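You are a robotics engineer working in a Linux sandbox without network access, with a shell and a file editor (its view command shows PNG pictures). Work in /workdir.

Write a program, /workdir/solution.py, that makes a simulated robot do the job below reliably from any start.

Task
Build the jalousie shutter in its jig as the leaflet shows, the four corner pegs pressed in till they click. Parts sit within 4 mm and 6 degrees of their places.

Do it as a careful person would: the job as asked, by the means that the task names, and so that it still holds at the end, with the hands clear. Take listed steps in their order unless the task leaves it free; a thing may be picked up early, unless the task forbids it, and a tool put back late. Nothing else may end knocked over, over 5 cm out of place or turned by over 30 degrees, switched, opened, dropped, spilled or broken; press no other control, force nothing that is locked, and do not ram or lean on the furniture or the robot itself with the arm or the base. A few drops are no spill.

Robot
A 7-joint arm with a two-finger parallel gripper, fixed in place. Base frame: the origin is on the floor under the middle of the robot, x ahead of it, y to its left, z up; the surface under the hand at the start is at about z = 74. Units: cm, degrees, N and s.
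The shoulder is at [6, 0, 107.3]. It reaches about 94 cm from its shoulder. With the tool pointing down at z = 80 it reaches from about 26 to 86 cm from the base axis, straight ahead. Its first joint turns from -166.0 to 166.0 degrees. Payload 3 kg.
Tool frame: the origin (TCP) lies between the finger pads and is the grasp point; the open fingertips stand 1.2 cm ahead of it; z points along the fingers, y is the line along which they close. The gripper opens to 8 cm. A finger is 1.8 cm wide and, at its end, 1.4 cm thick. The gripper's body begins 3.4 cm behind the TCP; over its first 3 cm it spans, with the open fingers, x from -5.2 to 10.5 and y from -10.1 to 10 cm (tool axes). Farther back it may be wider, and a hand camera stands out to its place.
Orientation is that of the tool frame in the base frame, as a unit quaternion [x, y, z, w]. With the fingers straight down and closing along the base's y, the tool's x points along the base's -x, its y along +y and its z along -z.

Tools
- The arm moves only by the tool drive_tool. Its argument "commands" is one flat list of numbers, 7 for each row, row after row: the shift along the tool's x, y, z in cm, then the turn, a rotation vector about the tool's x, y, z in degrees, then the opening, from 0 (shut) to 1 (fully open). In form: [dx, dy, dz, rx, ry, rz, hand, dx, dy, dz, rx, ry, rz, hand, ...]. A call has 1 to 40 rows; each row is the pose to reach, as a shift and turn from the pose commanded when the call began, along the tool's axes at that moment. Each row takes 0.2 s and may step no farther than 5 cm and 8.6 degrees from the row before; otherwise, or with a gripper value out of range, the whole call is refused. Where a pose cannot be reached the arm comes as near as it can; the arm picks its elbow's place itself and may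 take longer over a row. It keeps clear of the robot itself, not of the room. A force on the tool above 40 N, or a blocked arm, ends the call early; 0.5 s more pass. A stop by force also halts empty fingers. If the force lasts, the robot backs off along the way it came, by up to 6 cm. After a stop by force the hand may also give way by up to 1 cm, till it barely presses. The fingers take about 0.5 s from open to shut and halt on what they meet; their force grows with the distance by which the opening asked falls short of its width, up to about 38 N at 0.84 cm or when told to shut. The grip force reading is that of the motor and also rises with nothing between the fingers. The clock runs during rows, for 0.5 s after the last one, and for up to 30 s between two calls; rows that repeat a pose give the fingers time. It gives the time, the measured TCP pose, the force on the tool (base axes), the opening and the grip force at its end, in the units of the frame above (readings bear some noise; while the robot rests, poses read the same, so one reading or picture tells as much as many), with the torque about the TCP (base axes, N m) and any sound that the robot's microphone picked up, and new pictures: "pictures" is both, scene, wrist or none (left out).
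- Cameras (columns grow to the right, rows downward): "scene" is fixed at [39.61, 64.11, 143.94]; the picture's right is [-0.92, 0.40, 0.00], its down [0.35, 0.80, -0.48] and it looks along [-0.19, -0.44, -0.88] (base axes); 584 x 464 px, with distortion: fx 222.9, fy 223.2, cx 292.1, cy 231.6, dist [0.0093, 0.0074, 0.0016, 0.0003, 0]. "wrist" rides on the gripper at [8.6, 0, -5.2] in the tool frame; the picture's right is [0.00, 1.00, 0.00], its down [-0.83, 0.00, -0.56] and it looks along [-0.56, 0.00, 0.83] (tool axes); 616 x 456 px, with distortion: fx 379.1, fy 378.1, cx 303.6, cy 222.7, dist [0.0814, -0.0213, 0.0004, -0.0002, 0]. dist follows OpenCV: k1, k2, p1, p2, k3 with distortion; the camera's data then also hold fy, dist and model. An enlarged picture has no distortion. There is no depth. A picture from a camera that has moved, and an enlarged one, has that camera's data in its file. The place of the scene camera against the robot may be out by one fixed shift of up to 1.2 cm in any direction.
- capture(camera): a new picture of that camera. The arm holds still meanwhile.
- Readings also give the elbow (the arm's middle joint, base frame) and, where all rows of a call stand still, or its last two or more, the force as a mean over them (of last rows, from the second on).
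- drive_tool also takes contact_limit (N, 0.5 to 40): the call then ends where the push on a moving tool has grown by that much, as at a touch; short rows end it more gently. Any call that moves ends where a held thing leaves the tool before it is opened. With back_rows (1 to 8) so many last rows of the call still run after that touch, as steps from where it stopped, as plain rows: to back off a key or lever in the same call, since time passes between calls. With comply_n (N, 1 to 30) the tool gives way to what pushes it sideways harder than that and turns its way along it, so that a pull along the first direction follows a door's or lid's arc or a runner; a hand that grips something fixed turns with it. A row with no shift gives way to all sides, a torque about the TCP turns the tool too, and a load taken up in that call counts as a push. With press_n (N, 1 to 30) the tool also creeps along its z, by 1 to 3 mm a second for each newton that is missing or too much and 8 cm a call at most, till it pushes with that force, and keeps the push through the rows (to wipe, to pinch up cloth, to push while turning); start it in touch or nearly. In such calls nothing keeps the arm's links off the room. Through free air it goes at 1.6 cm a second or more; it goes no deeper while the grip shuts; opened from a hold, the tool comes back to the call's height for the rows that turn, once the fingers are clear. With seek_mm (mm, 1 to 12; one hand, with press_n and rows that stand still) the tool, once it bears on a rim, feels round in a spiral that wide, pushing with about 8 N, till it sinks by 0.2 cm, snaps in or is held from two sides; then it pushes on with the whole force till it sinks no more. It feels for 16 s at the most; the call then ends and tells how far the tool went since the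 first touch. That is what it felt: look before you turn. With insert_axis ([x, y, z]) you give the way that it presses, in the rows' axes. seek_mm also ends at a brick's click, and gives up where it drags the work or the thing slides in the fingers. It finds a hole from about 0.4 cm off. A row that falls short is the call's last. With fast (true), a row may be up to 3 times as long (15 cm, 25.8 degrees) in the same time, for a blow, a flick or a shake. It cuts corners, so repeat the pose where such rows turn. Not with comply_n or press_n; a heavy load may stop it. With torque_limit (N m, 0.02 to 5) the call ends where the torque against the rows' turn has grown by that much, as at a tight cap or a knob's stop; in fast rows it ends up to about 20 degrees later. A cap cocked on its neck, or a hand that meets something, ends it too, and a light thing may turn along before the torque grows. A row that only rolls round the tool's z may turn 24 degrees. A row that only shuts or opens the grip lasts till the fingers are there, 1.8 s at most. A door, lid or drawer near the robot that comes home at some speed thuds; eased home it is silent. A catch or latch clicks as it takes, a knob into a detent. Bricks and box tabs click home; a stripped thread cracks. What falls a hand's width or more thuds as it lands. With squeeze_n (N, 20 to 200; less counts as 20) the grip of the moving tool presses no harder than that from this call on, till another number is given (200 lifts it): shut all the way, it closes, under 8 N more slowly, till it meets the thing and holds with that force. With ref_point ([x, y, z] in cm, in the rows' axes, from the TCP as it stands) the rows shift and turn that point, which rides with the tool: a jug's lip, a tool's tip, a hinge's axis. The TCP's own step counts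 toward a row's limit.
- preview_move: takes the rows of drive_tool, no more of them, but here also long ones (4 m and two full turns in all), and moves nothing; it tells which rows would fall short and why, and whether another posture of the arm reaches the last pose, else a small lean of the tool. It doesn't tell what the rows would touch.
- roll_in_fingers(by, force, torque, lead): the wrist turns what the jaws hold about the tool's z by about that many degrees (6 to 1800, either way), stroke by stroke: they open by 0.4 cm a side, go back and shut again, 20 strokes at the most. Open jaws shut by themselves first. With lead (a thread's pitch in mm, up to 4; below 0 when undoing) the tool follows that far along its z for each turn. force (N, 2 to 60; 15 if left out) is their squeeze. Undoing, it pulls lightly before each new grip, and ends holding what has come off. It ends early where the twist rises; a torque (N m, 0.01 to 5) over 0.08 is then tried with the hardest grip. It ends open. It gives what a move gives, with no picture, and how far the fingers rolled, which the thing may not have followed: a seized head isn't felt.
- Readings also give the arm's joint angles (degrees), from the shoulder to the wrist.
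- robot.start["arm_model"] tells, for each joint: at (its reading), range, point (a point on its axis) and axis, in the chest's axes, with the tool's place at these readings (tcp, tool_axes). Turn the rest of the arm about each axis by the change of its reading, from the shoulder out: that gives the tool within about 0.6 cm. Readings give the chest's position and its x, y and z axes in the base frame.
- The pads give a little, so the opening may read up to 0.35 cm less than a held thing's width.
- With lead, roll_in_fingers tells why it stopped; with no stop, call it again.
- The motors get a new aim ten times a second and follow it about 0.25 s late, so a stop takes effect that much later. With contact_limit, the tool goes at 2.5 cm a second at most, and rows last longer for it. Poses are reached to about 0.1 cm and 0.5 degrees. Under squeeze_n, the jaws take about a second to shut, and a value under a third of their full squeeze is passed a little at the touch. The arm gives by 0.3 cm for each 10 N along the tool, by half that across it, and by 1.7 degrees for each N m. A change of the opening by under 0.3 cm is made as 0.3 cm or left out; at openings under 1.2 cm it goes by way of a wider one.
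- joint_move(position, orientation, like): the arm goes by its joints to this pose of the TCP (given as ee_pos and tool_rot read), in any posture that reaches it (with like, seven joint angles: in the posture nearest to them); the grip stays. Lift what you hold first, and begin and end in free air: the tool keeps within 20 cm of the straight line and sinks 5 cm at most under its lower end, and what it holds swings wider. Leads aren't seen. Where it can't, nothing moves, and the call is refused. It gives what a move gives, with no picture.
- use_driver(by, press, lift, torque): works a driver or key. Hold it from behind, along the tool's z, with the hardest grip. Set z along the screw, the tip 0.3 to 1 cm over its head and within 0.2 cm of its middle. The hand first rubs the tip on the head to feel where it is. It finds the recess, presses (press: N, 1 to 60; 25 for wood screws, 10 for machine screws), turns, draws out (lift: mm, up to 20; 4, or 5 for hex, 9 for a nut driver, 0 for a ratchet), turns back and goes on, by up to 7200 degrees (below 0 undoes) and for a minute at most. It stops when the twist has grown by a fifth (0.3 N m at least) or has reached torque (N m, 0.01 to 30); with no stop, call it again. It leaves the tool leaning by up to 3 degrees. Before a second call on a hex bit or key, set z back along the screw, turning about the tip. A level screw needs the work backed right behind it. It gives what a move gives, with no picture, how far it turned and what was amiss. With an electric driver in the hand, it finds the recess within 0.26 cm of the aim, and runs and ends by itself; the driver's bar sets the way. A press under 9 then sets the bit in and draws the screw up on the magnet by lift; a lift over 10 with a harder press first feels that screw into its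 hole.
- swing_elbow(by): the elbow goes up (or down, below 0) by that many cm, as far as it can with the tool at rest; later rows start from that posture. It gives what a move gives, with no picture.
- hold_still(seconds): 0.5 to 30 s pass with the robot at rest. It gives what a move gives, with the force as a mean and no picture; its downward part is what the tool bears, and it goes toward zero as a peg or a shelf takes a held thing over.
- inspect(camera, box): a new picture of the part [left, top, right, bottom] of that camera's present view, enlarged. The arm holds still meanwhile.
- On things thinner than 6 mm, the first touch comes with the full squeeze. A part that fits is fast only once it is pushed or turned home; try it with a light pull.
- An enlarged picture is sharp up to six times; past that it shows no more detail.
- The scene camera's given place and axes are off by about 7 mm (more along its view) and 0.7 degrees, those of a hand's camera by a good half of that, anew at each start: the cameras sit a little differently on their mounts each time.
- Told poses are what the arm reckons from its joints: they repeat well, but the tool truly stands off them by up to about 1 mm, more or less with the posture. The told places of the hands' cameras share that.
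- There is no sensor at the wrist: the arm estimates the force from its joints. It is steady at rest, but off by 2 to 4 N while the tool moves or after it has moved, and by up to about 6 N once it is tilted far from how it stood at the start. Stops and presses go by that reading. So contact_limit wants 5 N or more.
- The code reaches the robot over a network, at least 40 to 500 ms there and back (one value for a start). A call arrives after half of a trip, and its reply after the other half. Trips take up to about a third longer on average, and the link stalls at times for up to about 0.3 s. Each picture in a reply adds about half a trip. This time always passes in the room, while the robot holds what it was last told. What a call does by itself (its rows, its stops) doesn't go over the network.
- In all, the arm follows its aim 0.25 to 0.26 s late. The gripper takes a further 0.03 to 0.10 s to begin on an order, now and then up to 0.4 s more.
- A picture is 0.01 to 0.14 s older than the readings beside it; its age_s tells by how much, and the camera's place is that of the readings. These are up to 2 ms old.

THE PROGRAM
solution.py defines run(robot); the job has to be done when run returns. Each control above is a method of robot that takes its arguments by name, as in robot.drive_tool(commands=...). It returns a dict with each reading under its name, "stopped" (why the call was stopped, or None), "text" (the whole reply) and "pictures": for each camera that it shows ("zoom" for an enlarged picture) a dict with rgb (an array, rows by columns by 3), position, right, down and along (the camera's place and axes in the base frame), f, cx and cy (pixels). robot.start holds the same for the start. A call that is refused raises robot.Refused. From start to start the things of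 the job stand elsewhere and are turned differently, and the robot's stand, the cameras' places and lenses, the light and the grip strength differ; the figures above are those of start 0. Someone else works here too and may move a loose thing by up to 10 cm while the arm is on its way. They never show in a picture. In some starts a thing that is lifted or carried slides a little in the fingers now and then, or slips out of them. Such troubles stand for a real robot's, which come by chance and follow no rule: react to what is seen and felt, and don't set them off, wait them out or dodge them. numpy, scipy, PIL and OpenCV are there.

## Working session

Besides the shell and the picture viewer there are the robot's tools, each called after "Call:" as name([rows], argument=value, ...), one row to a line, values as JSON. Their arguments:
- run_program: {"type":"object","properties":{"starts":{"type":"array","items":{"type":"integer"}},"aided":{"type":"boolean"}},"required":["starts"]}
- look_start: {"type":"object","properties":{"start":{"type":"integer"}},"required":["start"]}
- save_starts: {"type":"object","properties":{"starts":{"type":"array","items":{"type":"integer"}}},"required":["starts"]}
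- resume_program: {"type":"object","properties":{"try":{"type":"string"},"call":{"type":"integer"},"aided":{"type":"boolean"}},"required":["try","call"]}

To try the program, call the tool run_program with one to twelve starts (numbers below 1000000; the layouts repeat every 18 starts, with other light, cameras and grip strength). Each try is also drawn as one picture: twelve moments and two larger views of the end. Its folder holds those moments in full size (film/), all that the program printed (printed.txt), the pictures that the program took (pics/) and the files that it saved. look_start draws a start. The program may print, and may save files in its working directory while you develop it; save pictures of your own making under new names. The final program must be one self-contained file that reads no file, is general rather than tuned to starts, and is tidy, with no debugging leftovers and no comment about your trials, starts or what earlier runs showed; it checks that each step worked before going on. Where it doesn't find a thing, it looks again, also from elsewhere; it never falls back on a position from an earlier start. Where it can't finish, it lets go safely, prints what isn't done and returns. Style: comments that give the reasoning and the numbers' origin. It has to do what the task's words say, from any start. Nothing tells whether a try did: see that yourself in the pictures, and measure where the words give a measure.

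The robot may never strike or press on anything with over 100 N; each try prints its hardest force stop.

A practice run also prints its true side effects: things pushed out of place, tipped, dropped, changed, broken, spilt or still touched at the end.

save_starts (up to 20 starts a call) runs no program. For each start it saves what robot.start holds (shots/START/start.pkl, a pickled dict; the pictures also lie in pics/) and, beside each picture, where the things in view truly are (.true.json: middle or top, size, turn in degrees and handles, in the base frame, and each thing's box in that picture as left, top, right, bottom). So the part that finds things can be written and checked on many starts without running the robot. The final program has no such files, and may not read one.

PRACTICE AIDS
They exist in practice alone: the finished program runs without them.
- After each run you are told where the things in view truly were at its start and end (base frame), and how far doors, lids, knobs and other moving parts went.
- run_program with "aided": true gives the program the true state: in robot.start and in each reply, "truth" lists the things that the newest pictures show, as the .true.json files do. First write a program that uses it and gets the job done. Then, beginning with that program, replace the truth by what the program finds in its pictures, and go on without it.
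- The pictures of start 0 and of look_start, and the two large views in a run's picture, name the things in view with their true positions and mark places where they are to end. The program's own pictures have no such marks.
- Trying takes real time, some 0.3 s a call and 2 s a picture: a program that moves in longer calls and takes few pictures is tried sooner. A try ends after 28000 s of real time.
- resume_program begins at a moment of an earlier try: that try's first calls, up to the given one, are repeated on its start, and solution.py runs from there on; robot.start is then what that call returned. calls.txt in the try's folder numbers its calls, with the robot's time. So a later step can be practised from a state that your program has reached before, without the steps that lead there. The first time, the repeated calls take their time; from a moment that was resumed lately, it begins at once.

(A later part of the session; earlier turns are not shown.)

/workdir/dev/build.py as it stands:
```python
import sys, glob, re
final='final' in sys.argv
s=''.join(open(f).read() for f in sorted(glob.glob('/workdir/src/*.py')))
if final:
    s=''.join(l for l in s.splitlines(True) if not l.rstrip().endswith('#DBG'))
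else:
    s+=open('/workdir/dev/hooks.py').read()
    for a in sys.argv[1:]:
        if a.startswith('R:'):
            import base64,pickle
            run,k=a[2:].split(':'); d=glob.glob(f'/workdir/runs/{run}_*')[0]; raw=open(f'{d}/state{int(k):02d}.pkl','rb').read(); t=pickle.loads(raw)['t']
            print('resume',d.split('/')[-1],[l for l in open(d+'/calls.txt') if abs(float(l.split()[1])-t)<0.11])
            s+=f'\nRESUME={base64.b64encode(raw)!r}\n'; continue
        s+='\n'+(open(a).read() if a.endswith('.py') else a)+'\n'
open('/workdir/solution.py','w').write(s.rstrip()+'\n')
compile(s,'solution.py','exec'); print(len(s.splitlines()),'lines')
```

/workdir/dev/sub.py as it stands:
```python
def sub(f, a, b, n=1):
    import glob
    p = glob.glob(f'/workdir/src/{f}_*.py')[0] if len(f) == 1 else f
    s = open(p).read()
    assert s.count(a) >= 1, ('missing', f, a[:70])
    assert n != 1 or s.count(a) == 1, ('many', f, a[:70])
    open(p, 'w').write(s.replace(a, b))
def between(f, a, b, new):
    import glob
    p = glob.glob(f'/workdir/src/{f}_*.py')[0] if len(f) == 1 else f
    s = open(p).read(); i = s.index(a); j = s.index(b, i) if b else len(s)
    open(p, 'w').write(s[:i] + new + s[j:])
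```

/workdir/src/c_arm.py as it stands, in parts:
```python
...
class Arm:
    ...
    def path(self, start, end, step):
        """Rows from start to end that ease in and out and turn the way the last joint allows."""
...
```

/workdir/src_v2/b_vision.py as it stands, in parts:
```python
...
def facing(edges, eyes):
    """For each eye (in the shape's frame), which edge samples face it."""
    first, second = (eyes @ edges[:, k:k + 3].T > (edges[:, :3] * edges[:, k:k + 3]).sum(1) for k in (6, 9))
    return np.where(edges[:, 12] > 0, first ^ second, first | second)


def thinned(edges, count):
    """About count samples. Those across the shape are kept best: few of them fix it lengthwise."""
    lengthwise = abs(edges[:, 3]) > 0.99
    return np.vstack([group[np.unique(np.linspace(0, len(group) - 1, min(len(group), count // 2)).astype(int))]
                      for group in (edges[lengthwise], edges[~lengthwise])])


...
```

```bash
cd /workdir && cat src/e_hands.py
```

```text
# ---------------------------------------------------------------------------------------------
# Taking, carrying and setting down
# ---------------------------------------------------------------------------------------------

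class Grip:
    """How a kind of part is taken; in each list the best value comes first.

    offsets: from its middle toward the camera, which bring its far end into the picture.
    bites: how far the fingertips reach down from its top. plays: between each pad and the part.
    spread: how far it may sit off the planned place in the fingers, along its own axes.
    proof: how much better the picture has to fit before it is believed to have turned in them.
    """

    def __init__(self, offsets, bites, plays, spread, proof=0.08):
        self.offsets, self.bites, self.plays, self.spread, self.proof = offsets, bites, plays, spread, proof


LONG = (0.2, 0.1, 0.3, 0.3, 2.0, 0.3)
GRIPS = {'rail': Grip((2.5, 3.5, 4.5, 1.5, 5.5, 0), (2.0, 1.3), (0.5, 0.25), LONG),
         'stile': Grip((0, 1, -1, 2, -2, 3.5, 5, 7, 9, 11), (2.0, 1.3), (0.5, 0.25), LONG),
         'cover strip': Grip((9, 10, 11, 8, 6.5, 5, 3, 1, 12.5), (0.85,), (0.5, 0.25), LONG),
         'slat': Grip((2, 3, 4, 5, 1, 0, 6), (1.85, 1.2), (0.2,), (0.05, 0.1, 0.15, 0.3, 1.0, 0.3)),
         # By its shank, with the head just over the pads. Their groove keeps it in line.
         'peg': Grip((0,), (3.3,), (0.8, 0.55), (0.05, 0.1, 0.15, 0.3, 0.3, 0.01), 0.25)}
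ROOM = 0.3               # clearance that the hand should keep
CLOSE_FIT = (0.15, 0.1, 0.05, 0.02, 0.0, 0.0)


def fingertips_at(pose, heading=0.0, lean=0.0):
    """The tool over the pose's origin, with the lowest corner of its fingertips level with it."""
    height = FINGERTIP * np.cos(np.radians(lean)) + 0.9 * np.sin(np.radians(abs(lean)))
    return pose @ shift(z=height) @ facing_down(heading, lean)


def grasps(part):
    """The ways to take the part as it lies: cost, the tool's pose in its frame, width and play."""
    grip, roll, (width, height) = GRIPS[part.shape.name], part.roll(), part.section()
    if part.shape is PEG and part.pose[2, 2] < 0.7:
        # A lying peg is taken with the fingers leaning toward its tip as far as the camera allows.
        frame = turn(z=bearing(part.pose[2, :3])) @ turn(y=90) @ turn(z=180)
        for lean, along in itertools.product((-28, -24, -20), (0.1, -0.4)):
            yield lean + 28 - along, fingertips_at(frame @ shift(along, 0, -0.45), 0, lean), SHANK_WIDTH, 0.6
        return
    width, plays = (SHANK_WIDTH if part.shape is PEG else width), ((0.5, 0.25) if roll % 180 else grip.plays)
    for yaw, lean, (a, along), (b, bite), (c, play) in itertools.product(
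            (0, 180), range(-24, 25, 4), *map(enumerate, (grip.offsets, grip.bites, plays))):
        spot = turn(x=roll) @ turn(z=yaw) @ shift(-along, 0, height / 2 - min(bite, height - 0.12))
        yield a + 5 * b + 2 * c + max(lean / 4, -lean / 2), fingertips_at(spot, 0, lean), width, play


class Hands:
    def __init__(self, arm, bench):
        self.arm, self.bench = arm, bench
        self.origin = None       # the pose from which the load was taken
        self.settled = None      # where it should sit in the fingers, but for small errors
        self.told = np.eye(4)    # from true poses to those that the arm has to be told hereabouts

    def tool_for(self, place):
        """The pose to tell the arm that brings the load to this place in the jig's frame."""
        return self.told @ self.bench.jig.pose @ place @ inv(self.arm.load.pose)

    def cost(self, tool, opening, others):
        """Grows where the hand is cramped or its last joint nears a limit; endless where it can't go."""
        room = clearance(tool, opening, others) if self.arm.reaches(tool) else -1.0
        return np.inf if room < -0.1 else 40 * max(0.0, ROOM - room) + abs(self.arm.twist(tool) + 30) / 60

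    def plan(self, part, places, others):
        """The best of the part's grasps, with the one of the places that it serves best."""
        least, best = np.inf, None
        for cost, grasp, width, play in sorted(grasps(part), key=lambda way: way[0]):
            if cost < least:
                cost += self.cost(part.pose @ grasp, width + 2 * play, others)
            for place in places:
                if cost < least:
                    total = cost + self.cost(self.bench.jig.pose @ place @ grasp, width + 2 * play, others)
                    if total < least:
                        least, best = total, (grasp, width, play, place)
        if not best:
            raise Mishap(f'the fingers can not get at the {part.shape.name}')
        dbg('plan', part.shape.name, round(least, 1), 'grasp', best[0][:3, 3], 'lean', tilt_and_heading(best[0])[0], best[1:3], loud=least > 9)  #DBG
        return best

    def take(self, part, places, holder=None):
        """Lifts the part, which may stand in a holder. Gives the one of the places to bring it to."""
        arm, bench, name = self.arm, self.bench, part.shape.name
        source = holder or part
        if holder:
            seat = inv(holder.pose) @ part.pose
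            left = [other for other in bench.seats[part.shape] if not np.allclose(other, seat, atol=0.1)]
            rest = [Thing(holder_shape(part.shape, left), holder.pose)]
        others = bench.obstacles(source) + (rest if holder else [])
        grasp, width, play, place = self.plan(part, places, others)

        def backed_off(distance):
            return shift(*(distance * way_out(part.pose @ grasp))) @ part.pose @ grasp

        arm.asked = width + 2 * play
        distance = max(2.5, norm(arm.over(backed_off(0), bench.top + 0.6) - backed_off(0)))
        arm.travel(backed_off(distance), bench.top + 2.3, exact=True, picture=True)
        view = arm.view()
        there = bench.track(source, view, bench.besides(source), LIKELY)
        if there and holder:
            part.pose, rest[0].pose = holder.pose @ seat, holder.pose
            there = bench.track(part, view, bench.besides(holder) + rest, LIKELY)
        show('close', view, [source])  #DBG
        if not there:
            bench.lose(source)
            raise Mishap(f'the {name} is no longer where it was')
        arm.move(backed_off(distance - 0.6), exact=True)
        if arm.feel(backed_off(0), 6.0) > 0.25 or not -0.4 < arm.set_opening(0.0) - width < 0.3:
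            arm.set_opening(width + 2 * play)
            arm.withdraw(distance)
            bench.lose(source)
            raise Mishap(f'the fingers did not get round the {name}')
        bench.loose.remove(source)
        if holder:
            bench.seats[part.shape] = left
            (bench.loose if left else bench.emptied).extend(rest)
        arm.load = Thing(part.shape, inv(grasp))
        self.origin, self.settled, self.told = part.pose, arm.load.pose, np.eye(4)
        arm.withdraw(max(3.0, norm(arm.over(arm.aim, self.floor()) - arm.aim)), picture=True)
        self.in_hand(arm.view())
        return place

    def floor(self):
        """The load is carried above this height. Held off its middle, its far end may sink."""
        return self.bench.top + 1.5 + 0.2 * abs(inv(self.arm.load.pose)[0, 3])

    def in_hand(self, view):
        """Measures how the load sits in the fingers, and tells how well the picture bears that out."""
        load, others = self.arm.load, self.bench.fixed
        shape, grip = load.shape, GRIPS[load.shape.name]
        last, settled = view.tool @ load.pose, view.tool @ self.settled
        pose = refine([view], shape, last, grip.spread, others, CLOSE_FIT, settled)
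        score = sharpness(view, shape, pose, others)
        dbg('tight', offset(settled, pose), round(score, 2))  #DBG
        # Between flat pads a part can only sink or be pushed up, and turn about them.
        pads, up = view.tool.copy(), way_out(view.tool)
        pads[:3, 0], pads[:3, 2] = np.cross(pads[:3, 1], up), up
        for along, swing, proof in ((0, 0, 0.06), (0.1, 20, grip.proof)):
            if score + proof < 1:
                slides = (span(along, 0.1), [0], np.arange(-1.8, 0.65, 0.1), [0], span(swing, 0.5), [0])
                slid = best_nearby(view, shape, last, slides, 0.05, others, pads)
                slid = refine([view], shape, slid, grip.spread, others, CLOSE_FIT)
                dbg('slid', offset(pads, slid @ inv(settled) @ pads), round(score, 2), round(sharpness(view, shape, slid, others), 2), loud=sharpness(view, shape, slid, others) > score + proof)  #DBG
                if sharpness(view, shape, slid, others) > score + proof:
                    pose, score, self.settled = slid, sharpness(view, shape, slid, others), inv(view.tool) @ slid
        show('held', view, [Thing(shape, pose)])  #DBG
        if score < 0.55: dbg('in hand', shape.name, round(score, 2), _N[1], loud=True)  #DBG
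        load.pose = inv(view.tool) @ pose
        return score

    def measure(self, doubt, least=0.0):
        """Measures the load and the work in one picture. Gives the view, and the load's place in the jig.

        doubt: how much of the arm's own error may have changed since the last time.
        """
        arm, bench = self.arm, self.bench
        view = arm.view()
        view.pose, view.tool = inv(self.told) @ view.pose, inv(self.told) @ view.tool
        score = self.in_hand(view)
        before = view.pose  #DBG
        self.told = self.told @ register(view, bench.fixed, [Thing(arm.load.shape, view.tool @ arm.load.pose)], doubt=doubt)
        dbg('register', offset(before, view.pose))  #DBG
        show('hover', view, bench.fixed + [Thing(arm.load.shape, view.tool @ arm.load.pose)])  #DBG
        if score < least:
            raise Mishap(f'the {arm.load.shape.name} does not sit in the fingers as it should')
        return view, inv(bench.jig.pose) @ view.tool @ arm.load.pose

    def carry(self, place, least=0.4):
        """Brings the load over this place of the jig's frame."""
        arm, jig = self.arm, self.bench.jig.pose
        self.told = np.eye(4)
        goal = arm.over(self.tool_for(place), self.floor())
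        # A long part is turned in front of the jig's middle, so that it swings clear of the leaflet.
        vias = [shift(*(-(place[1, 3] + 6) * jig[:3, 1])) @ goal] * int(arm.load.shape.size[0] > 30 and place[1, 3] > -5)
        arm.travel(goal, self.floor(), *vias, step=3.0, picture=True, exact=True)
        self.measure(1.0, least)

    def line_up(self, place):
        """Brings the load to this place, from just above, till a picture shows it there. Gives that view."""
        for _ in range(3):
            self.arm.move(self.tool_for(place), step=1.5, exact=True, picture=True)
            view, seen = self.measure(0.5, 0.4)
            corners = self.arm.load.shape.corners
            dbg('line up', offset(place, seen))  #DBG
            if abs(apply(seen, corners) - apply(place, corners)).max() < 0.3:
                break
        return view

    def release(self, opening):
        self.arm.set_opening(opening)
        self.arm.withdraw(3.0)

    def set_down(self, place):
        """Lowers the load at this place till it touches, and lets it go."""
        arm, bench = self.arm, self.bench
        self.carry(place, 0.0)
        goal = self.tool_for(place)
        arm.move(shift(*(3 * way_out(goal))) @ goal, exact=True, contact_limit=10)
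        arm.feel(raised(goal, -0.2), 6.0)
        self.release(arm.reply['opening'] + 1.0)

    def put_back(self):
        self.set_down(inv(self.bench.jig.pose) @ self.origin)

    def poke(self, point, headings, leans=range(0, 25, 4)):
        """The best pose with shut fingertips on this point; it and the headings are in the jig's frame."""
        jig, others = self.bench.jig.pose, self.bench.obstacles()
        poses = [(abs(lean), fingertips_at(jig @ shift(*point), heading, lean)) for heading in headings for lean in leans]
        return min(poses, key=lambda way: way[0] + self.cost(raised(way[1], 0.5), 0.0, others))[1]

    # -- Parts that have fallen over -------------------------------------------------------

    def stand_up(self, part):
        """Turns a part that lies on its side or back by a quarter turn toward its feet.

        The hand is too wide to do that with the part in its grip. So the shut fingers push its near
        side along an arc: a thick part tips over its far edge, and a slat rises against a corner post.
        A site is a frame on the table at that edge or post, with x along the push.
        """
        arm, bench, jig, shape = self.arm, self.bench, self.bench.jig.pose, part.shape
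        (width, height), length, others = part.section(), shape.size[0], bench.obstacles(part)
        # Rails and stiles are pushed on the side where their top is.
        gap, poses = 0.2 * (shape is SLAT), [turn(z=yaw) @ turn(x=-part.roll()) for yaw in (90, -90)]
        poses = [shift(-width / 2 - gap, 0, height / 2) @ pose for pose in poses if shape in (SLAT, STRIP) or pose[0, 2] < 0.5]
        if shape is SLAT:
            # At the near corners, where one end stands out past the jig and can be grasped afterwards.
            sites = np.array([shift(end * x, -y, -PLATE) @ turn(z=yaw) for end in (-1, 1)
                              for x, y, yaw in ((16.2, 11.4, 90), (18.4, 9.2, 90 + 90 * end))])
            angles, low, ahead, swept = np.radians(np.linspace(0, 55, 24)), 0.15, -height, -0.6
        else:
            sites = bench.sites(length)
            angles, low, ahead, swept = np.linspace(0, np.arctan2(width, height) + 0.3, 24), height - 0.6, height - 0.6, height
        arc = [shift(ahead * np.sin(a) - width * np.cos(a) - 0.9, 0, low * np.cos(a) + width * np.sin(a)) for a in angles]
        outline = np.array(list(itertools.product(np.linspace(-width, swept, 4), np.linspace(-0.5, 0.5, 25) * length, [0.5])))

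        def fingers(site):
            """The cost of the push at this site, and its rows; the first stands back from the part."""
            ways = [[fingertips_at(jig @ site @ pose, heading) for pose in (shift(x=-0.7) @ arc[0], *arc)] for heading in (0, 180)]
            return min(((max(self.cost(row, 0.0, others) for row in rows[::8]), rows) for rows in ways), key=lambda way: way[0])

        def usable(sites):
            rooms = bench.room(sites, outline, part)
            return [site for site in sites[np.argsort(-rooms)[:min(20, (rooms > 0.3).sum())]] if fingers(site)[0] < 8]

        def own_sites(pose):
            sites = [inv(jig) @ pose @ inv(way) for way in poses]
            return [shift(*site[:2, 3], -PLATE) @ turn(z=bearing(site[:3, 0])) for site in sites
                    if abs(site[2, 3] + PLATE) < 0.3 and site[2, 2] > 0.999]

        site = next(iter(usable(np.array(own_sites(part.pose))) if own_sites(part.pose) and shape is not SLAT else ()), None)
        if site is None:
            pairs = list(itertools.product(usable(sites), poses))
            places = [site @ pose for site, pose in pairs]
            place = self.take(part, places)
            site = next(pair[0] for pair, other in zip(pairs, places) if other is place)
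            self.set_down(place)
        else:
            self.told = np.eye(4)
            bench.lose(part)
        rows = [self.told @ row for row in fingers(site)[1]]
        dbg('stand up', shape.name, part.roll(), xyy(site), loud=True)  #DBG
        arm.asked = 0.0
        arm.travel(raised(rows[0], height + 1), bench.top + 2.3, exact=True)
        if arm.feel(rows[0], 6.0) < 0.25:
            if shape is SLAT:
                arm.feel(rows[1], 6.0)
                arm.press(rows[1:2] * 3 + rows[1:] + rows[-1:] * 10, 6.0, (jig @ site)[:3, 0])
            else:
                arm.drive(rows[1:] + rows[-1:], contact_limit=15)
            show('pushed', arm.view(), [])  #DBG
            arm.move(shift(*(-0.8 * (jig @ site)[:3, 0])) @ arm.aim, step=0.5)
        arm.withdraw(4.0)
```

```bash
cd /workdir && cat src/f_build.py
```

```text
# ---------------------------------------------------------------------------------------------
# Building
# ---------------------------------------------------------------------------------------------

# How far over its seat a long part's ends pass the posts' tops, and from how far over it down it is
# hemmed in on the inner side too: a rail by the jig's ridge, a stile by the rails' middles.
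ENTRIES = {RAIL: (POST, 0.3), STILE: (POST - FRAME / 2, FRAME / 2), STRIP: (POST - FRAME, 0.0)}
# Where a slat can be let go: how far out of its slot, and at what lean. Where the hand has no room to
# bring it deep, it is stood steeper into the slots' mouths, and slides home from there.
SLAT_RELEASES = ((0.8, 40), (1.4, 40), (2.0, 40), (2.8, 38), (3.1, 36), (3.2, 33), (3.3, 30), (3.35, 28), (3.45, 26))
SPARE_TRIES = 10         # for each kind of part


class Builder:
    def __init__(self, robot):
        self.arm = Arm(robot)
        self.bench = Bench(self.arm)
        self.hands = Hands(self.arm, self.bench)

    def slot(self, k):
        """The seat in the k-th pair of slots, as the two stiles really lie."""
        ends = sorted((apply(inv(self.bench.jig.pose) @ stile.pose, (SLOTS[k], 0, 0))
                       for stile in self.bench.placed('stile')), key=lambda end: end[1])
        x, y, _ = np.mean(ends, axis=0)
        return shift(x, y, SLOT_LEVEL) @ turn(z=bearing(ends[1] - ends[0]) - 90) @ turn(y=SLOT_LEAN) @ turn(z=90)

    def open_seats(self, kind):
        """The places in the jig that still want a part of this kind, in the order of filling."""
        if kind is RAIL:
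            # Against the posts, so that the stiles have all the play between the rails.
            seats = [shift(end * (HOLE_X + 0.04), 0, FRAME / 2) @ turn(z=90) for end in (-1, 1)]
        elif kind is SLAT:
            seats = [self.slot(k) for k in range(len(SLOTS))]
        elif kind is PEG:
            seats = [shift(end * HOLE_X, side * HOLE_Y, FRAME + 1.0 - 1.5) for side in (1, -1) for end in (-1, 1)]
        else:
            seats = [shift(0, side * HOLE_Y, FRAME / 2 if kind is STILE else FRAME + 0.5) for side in (1, -1)]
        filled = [(inv(self.bench.jig.pose) @ thing.pose)[:2, 3] for thing in self.bench.placed(kind.name)]
        return [seat for seat in seats if all(norm(seat[:2, 3] - spot) > 1.3 for spot in filled)]

    def fetch(self, kind, places_for):
        """Takes a part of this kind: one that lies about, or else the outermost in its holder."""
        bench = self.bench
        if bench.known(kind.name) or not bench.seats.get(kind):
            part = bench.find(kind.name, kind)
            if part.roll() and kind is not PEG:
                self.hands.stand_up(part)
                raise Mishap(f'the {kind.name} had fallen over and had to be turned')
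            return self.hands.take(part, places_for(part.shape))
        holder = bench.find(HOLDERS[kind], kind)
        pose = min((holder.pose @ bench.seats[kind][end] for end in (0, -1)),
                   key=lambda pose: norm(pose[:3, 3] - bench.jig.pose[:3, 3]))
        return self.hands.take(Thing(kind, pose), places_for(kind), holder)

    def inspect(self, shape, place, distance, leans=range(-25, 35, 5)):
        """A view of the part at this place in the jig, with the camera set right by the work that it shows."""
        heading = tilt_and_heading(inv(self.bench.jig.pose) @ self.arm.aim)[1]
        view = self.bench.look_at(place[:3, 3], distance, [heading, heading + 180], leans)
        register(view, self.bench.fixed, [Thing(shape, self.bench.jig.pose @ place)])
        return view

    # -- Rails, stiles and cover strips ----------------------------------------------------

    def lay(self, kind):
        """Lays a long part between the posts."""
        arm, bench, hands = self.arm, self.bench, self.hands

        def places_for(shape):
            seats = self.open_seats(kind)
            if kind is STILE:
                return [seat for seat in seats if shape is SLOTTED[-np.sign(seat[1, 3])]]
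            return [seats[0], seats[0] @ turn(z=180)]

        seat = self.fetch(kind, places_for)
        shape, home = arm.load.shape, bench.jig.pose @ seat
        inward, far = -seat[:3, 3] * (1, 1, 0) / norm(seat[:2, 3]), -np.sign(arm.load.pose[0, 0])
        # It is first held inward and back from its seat, where the picture shows the corner beside it.
        back = -far * seat[:3, 0] * (shape.size[0] / 2 - abs(inv(arm.load.pose)[0, 3]) - 5)
        hands.carry(shift(*(6 * inward + back)) @ seat)
        if not any(self.enter(seat, *ENTRIES[kind], inward, far) for _ in range(3)):
            raise Mishap(f'the {shape.name} does not go into its place')
        hands.release(shape.size[1] + 1.0)
        view = self.inspect(shape, seat, 13 + 0.7 * shape.size[0])
        pose = refine([view], shape, home, [0.3, 0.3, 0.3, 1, 1, 1], bench.fixed)
        dbg('check', shape.name, offset(home, pose), round(quality(view, shape, pose, bench.fixed), 2), loud=norm(offset(home, pose)[:3]) > 0.2 or quality(view, shape, pose, bench.fixed) < 0.8)  #DBG
        show('check', view, bench.fixed + [Thing(shape, pose)])  #DBG
        if quality(view, shape, pose, bench.fixed) < LIKELY or not seated(shape, pose, home):
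            raise Mishap(f'the {shape.name} does not lie in its place')
        bench.built.append(Thing(shape, refine([view], shape, home, [0.1, 0.1, 0.01, 0.01, 0.01, 0.3], bench.fixed)))

    def enter(self, seat, entry, ledge, inward, far):
        """Brings the held long part into its seat, or else out again. Tells which.

        There is too little play to drop it straight in. So its far end dips in first and slides
        to the end wall, the near end follows, and then it slides to the side walls and down.
        """
        arm, hands, shape = self.arm, self.hands, self.arm.load.shape
        pivot = shift(far * shape.size[0] / 2, 0, POST + 0.2 - entry - seat[2, 3])

        def place(lengthwise, outward, height, pitch):
            return shift(*(-outward * inward)) @ seat @ shift(far * lengthwise, 0, height) @ pivot @ turn(y=far * pitch) @ inv(pivot)

        # The arm gives 0.15 for 10 N, so aiming 0.1 to 0.2 past a wall or ledge holds the part against it.
        wall, inside, pressed = 0.2, max(entry - 1.0, ledge - 0.25), ledge - 0.15
        stages = np.array([(-0.4, -0.4, entry + 0.6, 5), (-0.4, -0.4, inside, 5), (wall, -0.4, inside, 5),
                           (wall, -0.4, max(inside, pressed), 0), (0, -0.4, pressed, 0), (0, wall, pressed, 0),
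                           (0, wall, max(ledge - 0.5, 0), 0), (0, 0.02, 0.1, 0), (0, 0.02, -0.05, 0)])
        hands.line_up(place(*stages[0]))
        rows = []
        for start, end in zip(stages, stages[1:]):
            count = int(norm((end - start) / (0.5, 0.5, 0.5, 1.2))) + 1
            rows += [hands.tool_for(place(*(start + (end - start) * min(1, k / count)))) for k in range(1, count + 2)]
        through = arm.drive(rows[:39] + rows[-1:], contact_limit=20, pictures='wrist')
        for wiggle in (0.15, 0.3, None):
            _, seen = hands.measure(0.3)
            dbg('down', through, offset(seat, seen), arm.reply['force'], arm.reply['torque'], loud=not (through and seated(shape, seen, seat)))  #DBG
            if seated(shape, seen, seat):
                return True
            if wiggle:
                level = at_height(hands.tool_for(seat), arm.aim[2, 3])
                circle = [shift(wiggle * np.cos(a), wiggle * np.sin(a)) @ level for a in np.linspace(0, 4 * np.pi, 17)]
                arm.press(circle + [level] * 3, 8, pictures='wrist')
        arm.move(raised(arm.aim, entry + 2.5), step=1.0, picture=True)
        hands.measure(1.0)
        return False

    # -- Slats -----------------------------------------------------------------------------

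    def slide_slat(self, kind):
        arm, bench, hands = self.arm, self.bench, self.hands
        seat = self.open_seats(SLAT)[0]

        def slat_at(out, lean, aside=0.0):
            return seat @ shift(0, -aside, out - 1.9) @ turn(x=lean - SLOT_LEAN) @ shift(z=1.9)

        steepest = slat_at(*SLAT_RELEASES[-1])
        way = inv(steepest) @ self.fetch(SLAT, lambda shape: [steepest, steepest @ turn(z=180)])

        def room(release):
            tools = [hands.tool_for(slat_at(out, release[1]) @ way) for out in np.arange(release[0], 7.5, 0.3)]
            return min(0.25, *(clearance(tool, 2.0, bench.obstacles()) for tool in tools)) - (not arm.reaches(tools[0]))

        hands.carry(slat_at(7.5, max(SLAT_RELEASES, key=room)[1]) @ way)
        for _ in range(3):
            out, lean = max(SLAT_RELEASES, key=room)
            dbg('slat', out, lean)  #DBG
            hands.line_up(slat_at(5.0, lean, -0.1) @ way)
            # Its lower edge meets the slots' ramps just short of the lips, and follows them in.
            goal = hands.tool_for(slat_at(out, lean) @ way)
            arm.move(hands.tool_for(slat_at(3.9, lean, 0.06) @ way), goal, step=0.5, contact_limit=15, picture=True)
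            _, seen = hands.measure(0.3)
            ends = apply(inv(seat) @ seen, [(-7.9, 0, -1.9), (7.9, 0, -1.9)])
            dbg('short', offset(arm.pose, goal), arm.reply['force'], ends.ravel(), loud=ends[:, 2].max() + 1.9 > out + 0.2)  #DBG
            if ends[:, 2].max() + 1.9 < max(out + 0.3, 3.0):
                break
            arm.withdraw(3.0, picture=True)
            hands.measure(1.0)
        else:
            raise Mishap('the slat does not go into its slots')
        hands.release(2.0)
        self.seat_slat(seat)

    def seat_slat(self, seat):
        """Sees that the slat which stands in these slots is at their bottom, and pushes it if not."""
        arm, bench, home = self.arm, self.bench, self.bench.jig.pose @ seat
        for _ in range(3):
            view = bench.look_at(seat[:3, 3], 25, [90, 270])
            register(view, bench.fixed)
            pose = best_nearby(view, SLAT, home, ([0], [0], np.arange(0, 3.7, 0.1), [0], span(12, 1), [0]), 0.04, bench.fixed)
            pose = refine([view], SLAT, pose, [0.2, 0.04, 0.3, 3, 2, 0.5], bench.fixed, CLOSE_FIT)
            tops = apply(inv(home) @ pose, [(-7.9, 0, 1.9), (7.9, 0, 1.9)])
            dbg('slat check', offset(home, pose), round(quality(view, SLAT, pose, bench.fixed), 2), loud=norm(offset(home, pose)[:3]) > 0.25 or quality(view, SLAT, pose, bench.fixed) < 0.65)  #DBG
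            show('slat', view, bench.fixed + [Thing(SLAT, pose)])  #DBG
            if quality(view, SLAT, pose, bench.fixed) < 0.45:
                break
            if tops[:, 2].max() < 1.9 + 0.35:
                bench.built.append(Thing(SLAT, home))
                return
            # Its higher end is pushed along the slot till the fingertips are level with the frame's top.
            along = np.clip(-20 * offset(home, pose)[4] / 7.9, -4, 4)
            goal = self.hands.poke(apply(seat, (along, 0, 1.9)) * (1, 1, 0) + FRAME * Z, (0, 180))
            arm.asked = 0.0
            arm.travel(shift(*((tops[:, 2].max() - 1.0) * home[:3, 2])) @ goal, bench.top + 2.3)
            dbg('push', arm.feel(goal, 10), loud=True)  #DBG
            arm.withdraw(3.0)
        raise Mishap('the slat does not lie in its slots')

    # -- Pegs ------------------------------------------------------------------------------

    def press_peg(self, kind):
        arm, bench, hands = self.arm, self.bench, self.hands
        seat, jig = self.open_seats(PEG)[0], bench.jig.pose
        strip = min(bench.placed(STRIP.name), key=lambda thing: thing.distance([(jig @ seat)[:3, 3]])[0])
        # The peg slides in freely till it is 2.3 out. That far it is brought in the fingers.
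        place = self.fetch(PEG, lambda shape: [raised(seat, 2.25) @ turn(z=yaw) for yaw in range(0, 360, 45)])
        hands.carry(place)
        for _ in range(3):
            view = hands.line_up(at_height(place, seat[2, 3] + SHANK + 0.6))
            strip.pose = refine([view], STRIP, strip.pose, [0.05, 0.05, 0.01, 0.01, 0.01, 0.2],
                                bench.besides(strip) + [Thing(PEG, view.tool @ arm.load.pose)], CLOSE_FIT)
            holes = apply(inv(jig) @ strip.pose, [(-HOLE_X, 0, 0), (HOLE_X, 0, 0)])
            place[:2, 3] = min(holes, key=lambda hole: norm(hole - seat[:3, 3]))[:2]
            goal = hands.tool_for(place)
            arm.move(raised(goal, SHANK - 2.25 + 0.35), exact=True)
            short = arm.feel(goal, 10)
            dbg('peg', round(short, 2), arm.reply['force'], loud=short > 0.5)  #DBG
            if short > 1.6:
                arm.press([arm.aim] * 8, 10, seek_mm=4)
                dbg('seek', offset(arm.pose, goal), arm.reply['text'].split('\n')[-3:], loud=True)  #DBG
            # A peg that has hit the rim may have been pushed up between the pads, so its own place counts.
            _, seen = hands.measure(0.3)
            dbg('peg in', offset(place, seen))  #DBG
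            if seen[2, 3] < place[2, 3] + 1.2:
                break
            arm.move(raised(arm.aim, 2.5), step=1.5, picture=True)
            hands.measure(1.0)
        else:
            raise Mishap('the peg does not go into its hole')
        arm.set_opening(2.6)
        arm.move(raised(arm.aim, 4.5), step=1.5)
        self.seat_peg(at_height(place, seat[2, 3]))

    def seat_peg(self, seat):
        """Presses the peg that stands in this hole with the shut fingertips till it clicks."""
        arm, bench, home = self.arm, self.bench, self.bench.jig.pose @ seat
        heading = tilt_and_heading(inv(bench.jig.pose) @ arm.aim)[1]
        for _ in range(3):
            goal = self.hands.told @ self.hands.poke(apply(seat, 2.9 * Z), (heading, heading + 90, heading - 90))
            arm.asked = 0.0
            arm.travel(raised(goal, SHANK), bench.top + 2.3, exact=True)
            out = arm.feel(raised(goal, -0.2), 6) - 0.2
            clicked = 'snap' in arm.reply['text']
            dbg('touch', out, arm.reply['force'])  #DBG
            # Push fits take 6 to 30 N.
            for force in (22, 26, 30):
                if out > -0.1 and not clicked:
                    arm.press([arm.aim] * 10, force)
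                    clicked = 'snap' in arm.reply['text']
                    dbg('press', force, offset(goal, arm.pose), arm.reply['force'], clicked, loud=force > 22)  #DBG
            arm.move(raised(arm.pose, 3), step=1.5)
            view = self.inspect(PEG, seat, 18, [10, 0, 20])
            pose = refine([view], PEG, home, [0.05, 0.05, 0.5, 0.1, 0.1, 0.1], bench.fixed)
            dbg('peg check', offset(home, pose), round(quality(view, PEG, pose, bench.fixed), 2), clicked, loud=not clicked or quality(view, PEG, pose, bench.fixed) < 0.7)  #DBG
            show('peg', view, bench.fixed + [Thing(PEG, pose)])  #DBG
            if clicked or (quality(view, PEG, pose, bench.fixed) > SURE and offset(home, pose)[2] < 0.15):
                bench.built.append(Thing(PEG, home))
                return
        raise Mishap('the peg does not click home')

    # -- The leaflet's steps ---------------------------------------------------------------

    def recover(self, kind):
        """After a mishap: empties the hand, and finds out where the parts of this kind have got to."""
        bench = self.bench
        if self.arm.load:
            self.hands.put_back()
        bench.seek(kind)
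        # A part that turns out to be in a seat, or well on its way into one, stays there.
        for part, seat in itertools.product(bench.known(kind.name), self.open_seats(kind)):
            place = inv(bench.jig.pose @ seat) @ part.pose
            foot = apply(place, -part.shape.size[2] / 2 * Z)
            if kind in HOLDERS and norm(foot[:2]) < 0.5 and foot[2] < 1.2 and place[2, 2] > 0.9:
                bench.lose(part)
                (self.seat_slat if kind is SLAT else self.seat_peg)(seat)
            elif kind not in HOLDERS and not part.roll() and seated(part.shape, place, np.eye(4)):
                bench.loose.remove(part)
                bench.built.append(part)

    def fit_all(self, kind, fit):
        """Fits all parts of this kind, and tells whether it could."""
        mishaps, troubled = 0, False
        while self.open_seats(kind) and mishaps <= SPARE_TRIES:
            try:
                if troubled:
                    self.recover(kind)
                else:
                    step_begins(self, kind)  #DBG
                    fit(kind)
                self.arm.let_go, troubled = None, False
            except Mishap as mishap:
                print(f'Looking again, as {mishap}.')
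                dbg('MISHAP', 't', self.arm.reply['time_s'], 'pic', _N[1], 'at', xyy(inv(self.bench.jig.pose) @ self.arm.pose), loud=True)  #DBG
                mishaps, troubled = mishaps + 1, True
        return not self.open_seats(kind)

    def build(self):
        for spare in (2, 1, 0):
            try:
                self.bench.explore() if not RESUME else load_state(self)  #DBG
                break  #DBG
                self.bench.explore()
                break
            except Mishap:
                if not spare:
                    raise
        for kind, fit in ((RAIL, self.lay), (STILE, self.lay), (SLAT, self.slide_slat), (STRIP, self.lay), (PEG, self.press_peg)):
            if not self.fit_all(kind, fit):
                raise Mishap(f'the tries for the {kind.name}s are used up')

    def leave(self):
        """Sets down what is still held, takes the hand clear, and gives what the last look shows undone."""
        arm, bench = self.arm, self.bench
        undone = [f'{count - len(bench.placed(kind.name))} {kind.name}(s) not fitted'
                  for kind, count in KIT.items() if len(bench.placed(kind.name)) < count]
        try:
            if arm.load:
                self.hands.put_back()
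            if bench.built:
                view = bench.look_at((0, 0, 2), 33, [90, 270])
                register(view, bench.fixed)
                show('last', view, bench.fixed)  #DBG
                dbg('last', [round(sharpness(view, part.shape, part.pose, bench.besides(part), 0.2), 2) for part in bench.built], loud=True)  #DBG
                undone += [f'a {part.shape.name} not seen in its place' for part in bench.built
                           if shown(view, part.shape, part.pose, bench.besides(part)) > 0.8
                           and sharpness(view, part.shape, part.pose, bench.besides(part), 0.2) < 0.4]
        except Mishap as mishap:
            undone.append(str(mishap))
            if arm.load:
                # It is let go where it stands, but not before it rests on something.
                arm.feel(at_height(arm.aim, bench.table), 6.0)
                self.hands.release(arm.reply['opening'] + 1.0)
        return undone


def seated(shape, pose, seat):
    """Whether a long part lies in its seat; on a post or a ridge, an end would be 0.3 or more too high."""
    ends = apply(inv(seat) @ pose, [(-shape.size[0] / 2, 0, 0), (shape.size[0] / 2, 0, 0)])
    return abs(ends[:, 1:]).max() < 0.28 and abs(ends[:, 0].mean()) < 0.35


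def run(robot):
    builder = Builder(robot)
    try:
        builder.build()
    except Mishap as mishap:
        print(f'Giving up, as {mishap}.')
    except _Stop: return  #DBG
    undone = builder.leave()
    print('Not done: ' + '; '.join(undone) + '.' if undone else 'The shutter is built and its four pegs are home.')
    dbg('end', builder.arm.reply['time_s'], round(time.process_time()), loud=True)  #DBG
```

```bash
cd /workdir && cp -r src src_v3 && python3 - <<'E'
import sys; sys.path.insert(0,'/workdir/dev')
from sub import *
between('b','def facing(edges, eyes):','def thinned(', '''def facing(edges, eyes):
    """For each eye (in the shape's frame), which edge samples face it. Faces seen edge-on don't count."""
    first, second = (eyes @ edges[:, k:k + 3].T - (edges[:, :3] * edges[:, k:k + 3]).sum(1) for k in (6, 9))
    return np.where(edges[:, 12] > 0, first * second < 0, np.maximum(first, second) > 0.04 * norm(eyes, axis=1)[:, None])


''')
E
python3 dev/build.py
```

```text
1782 lines
```

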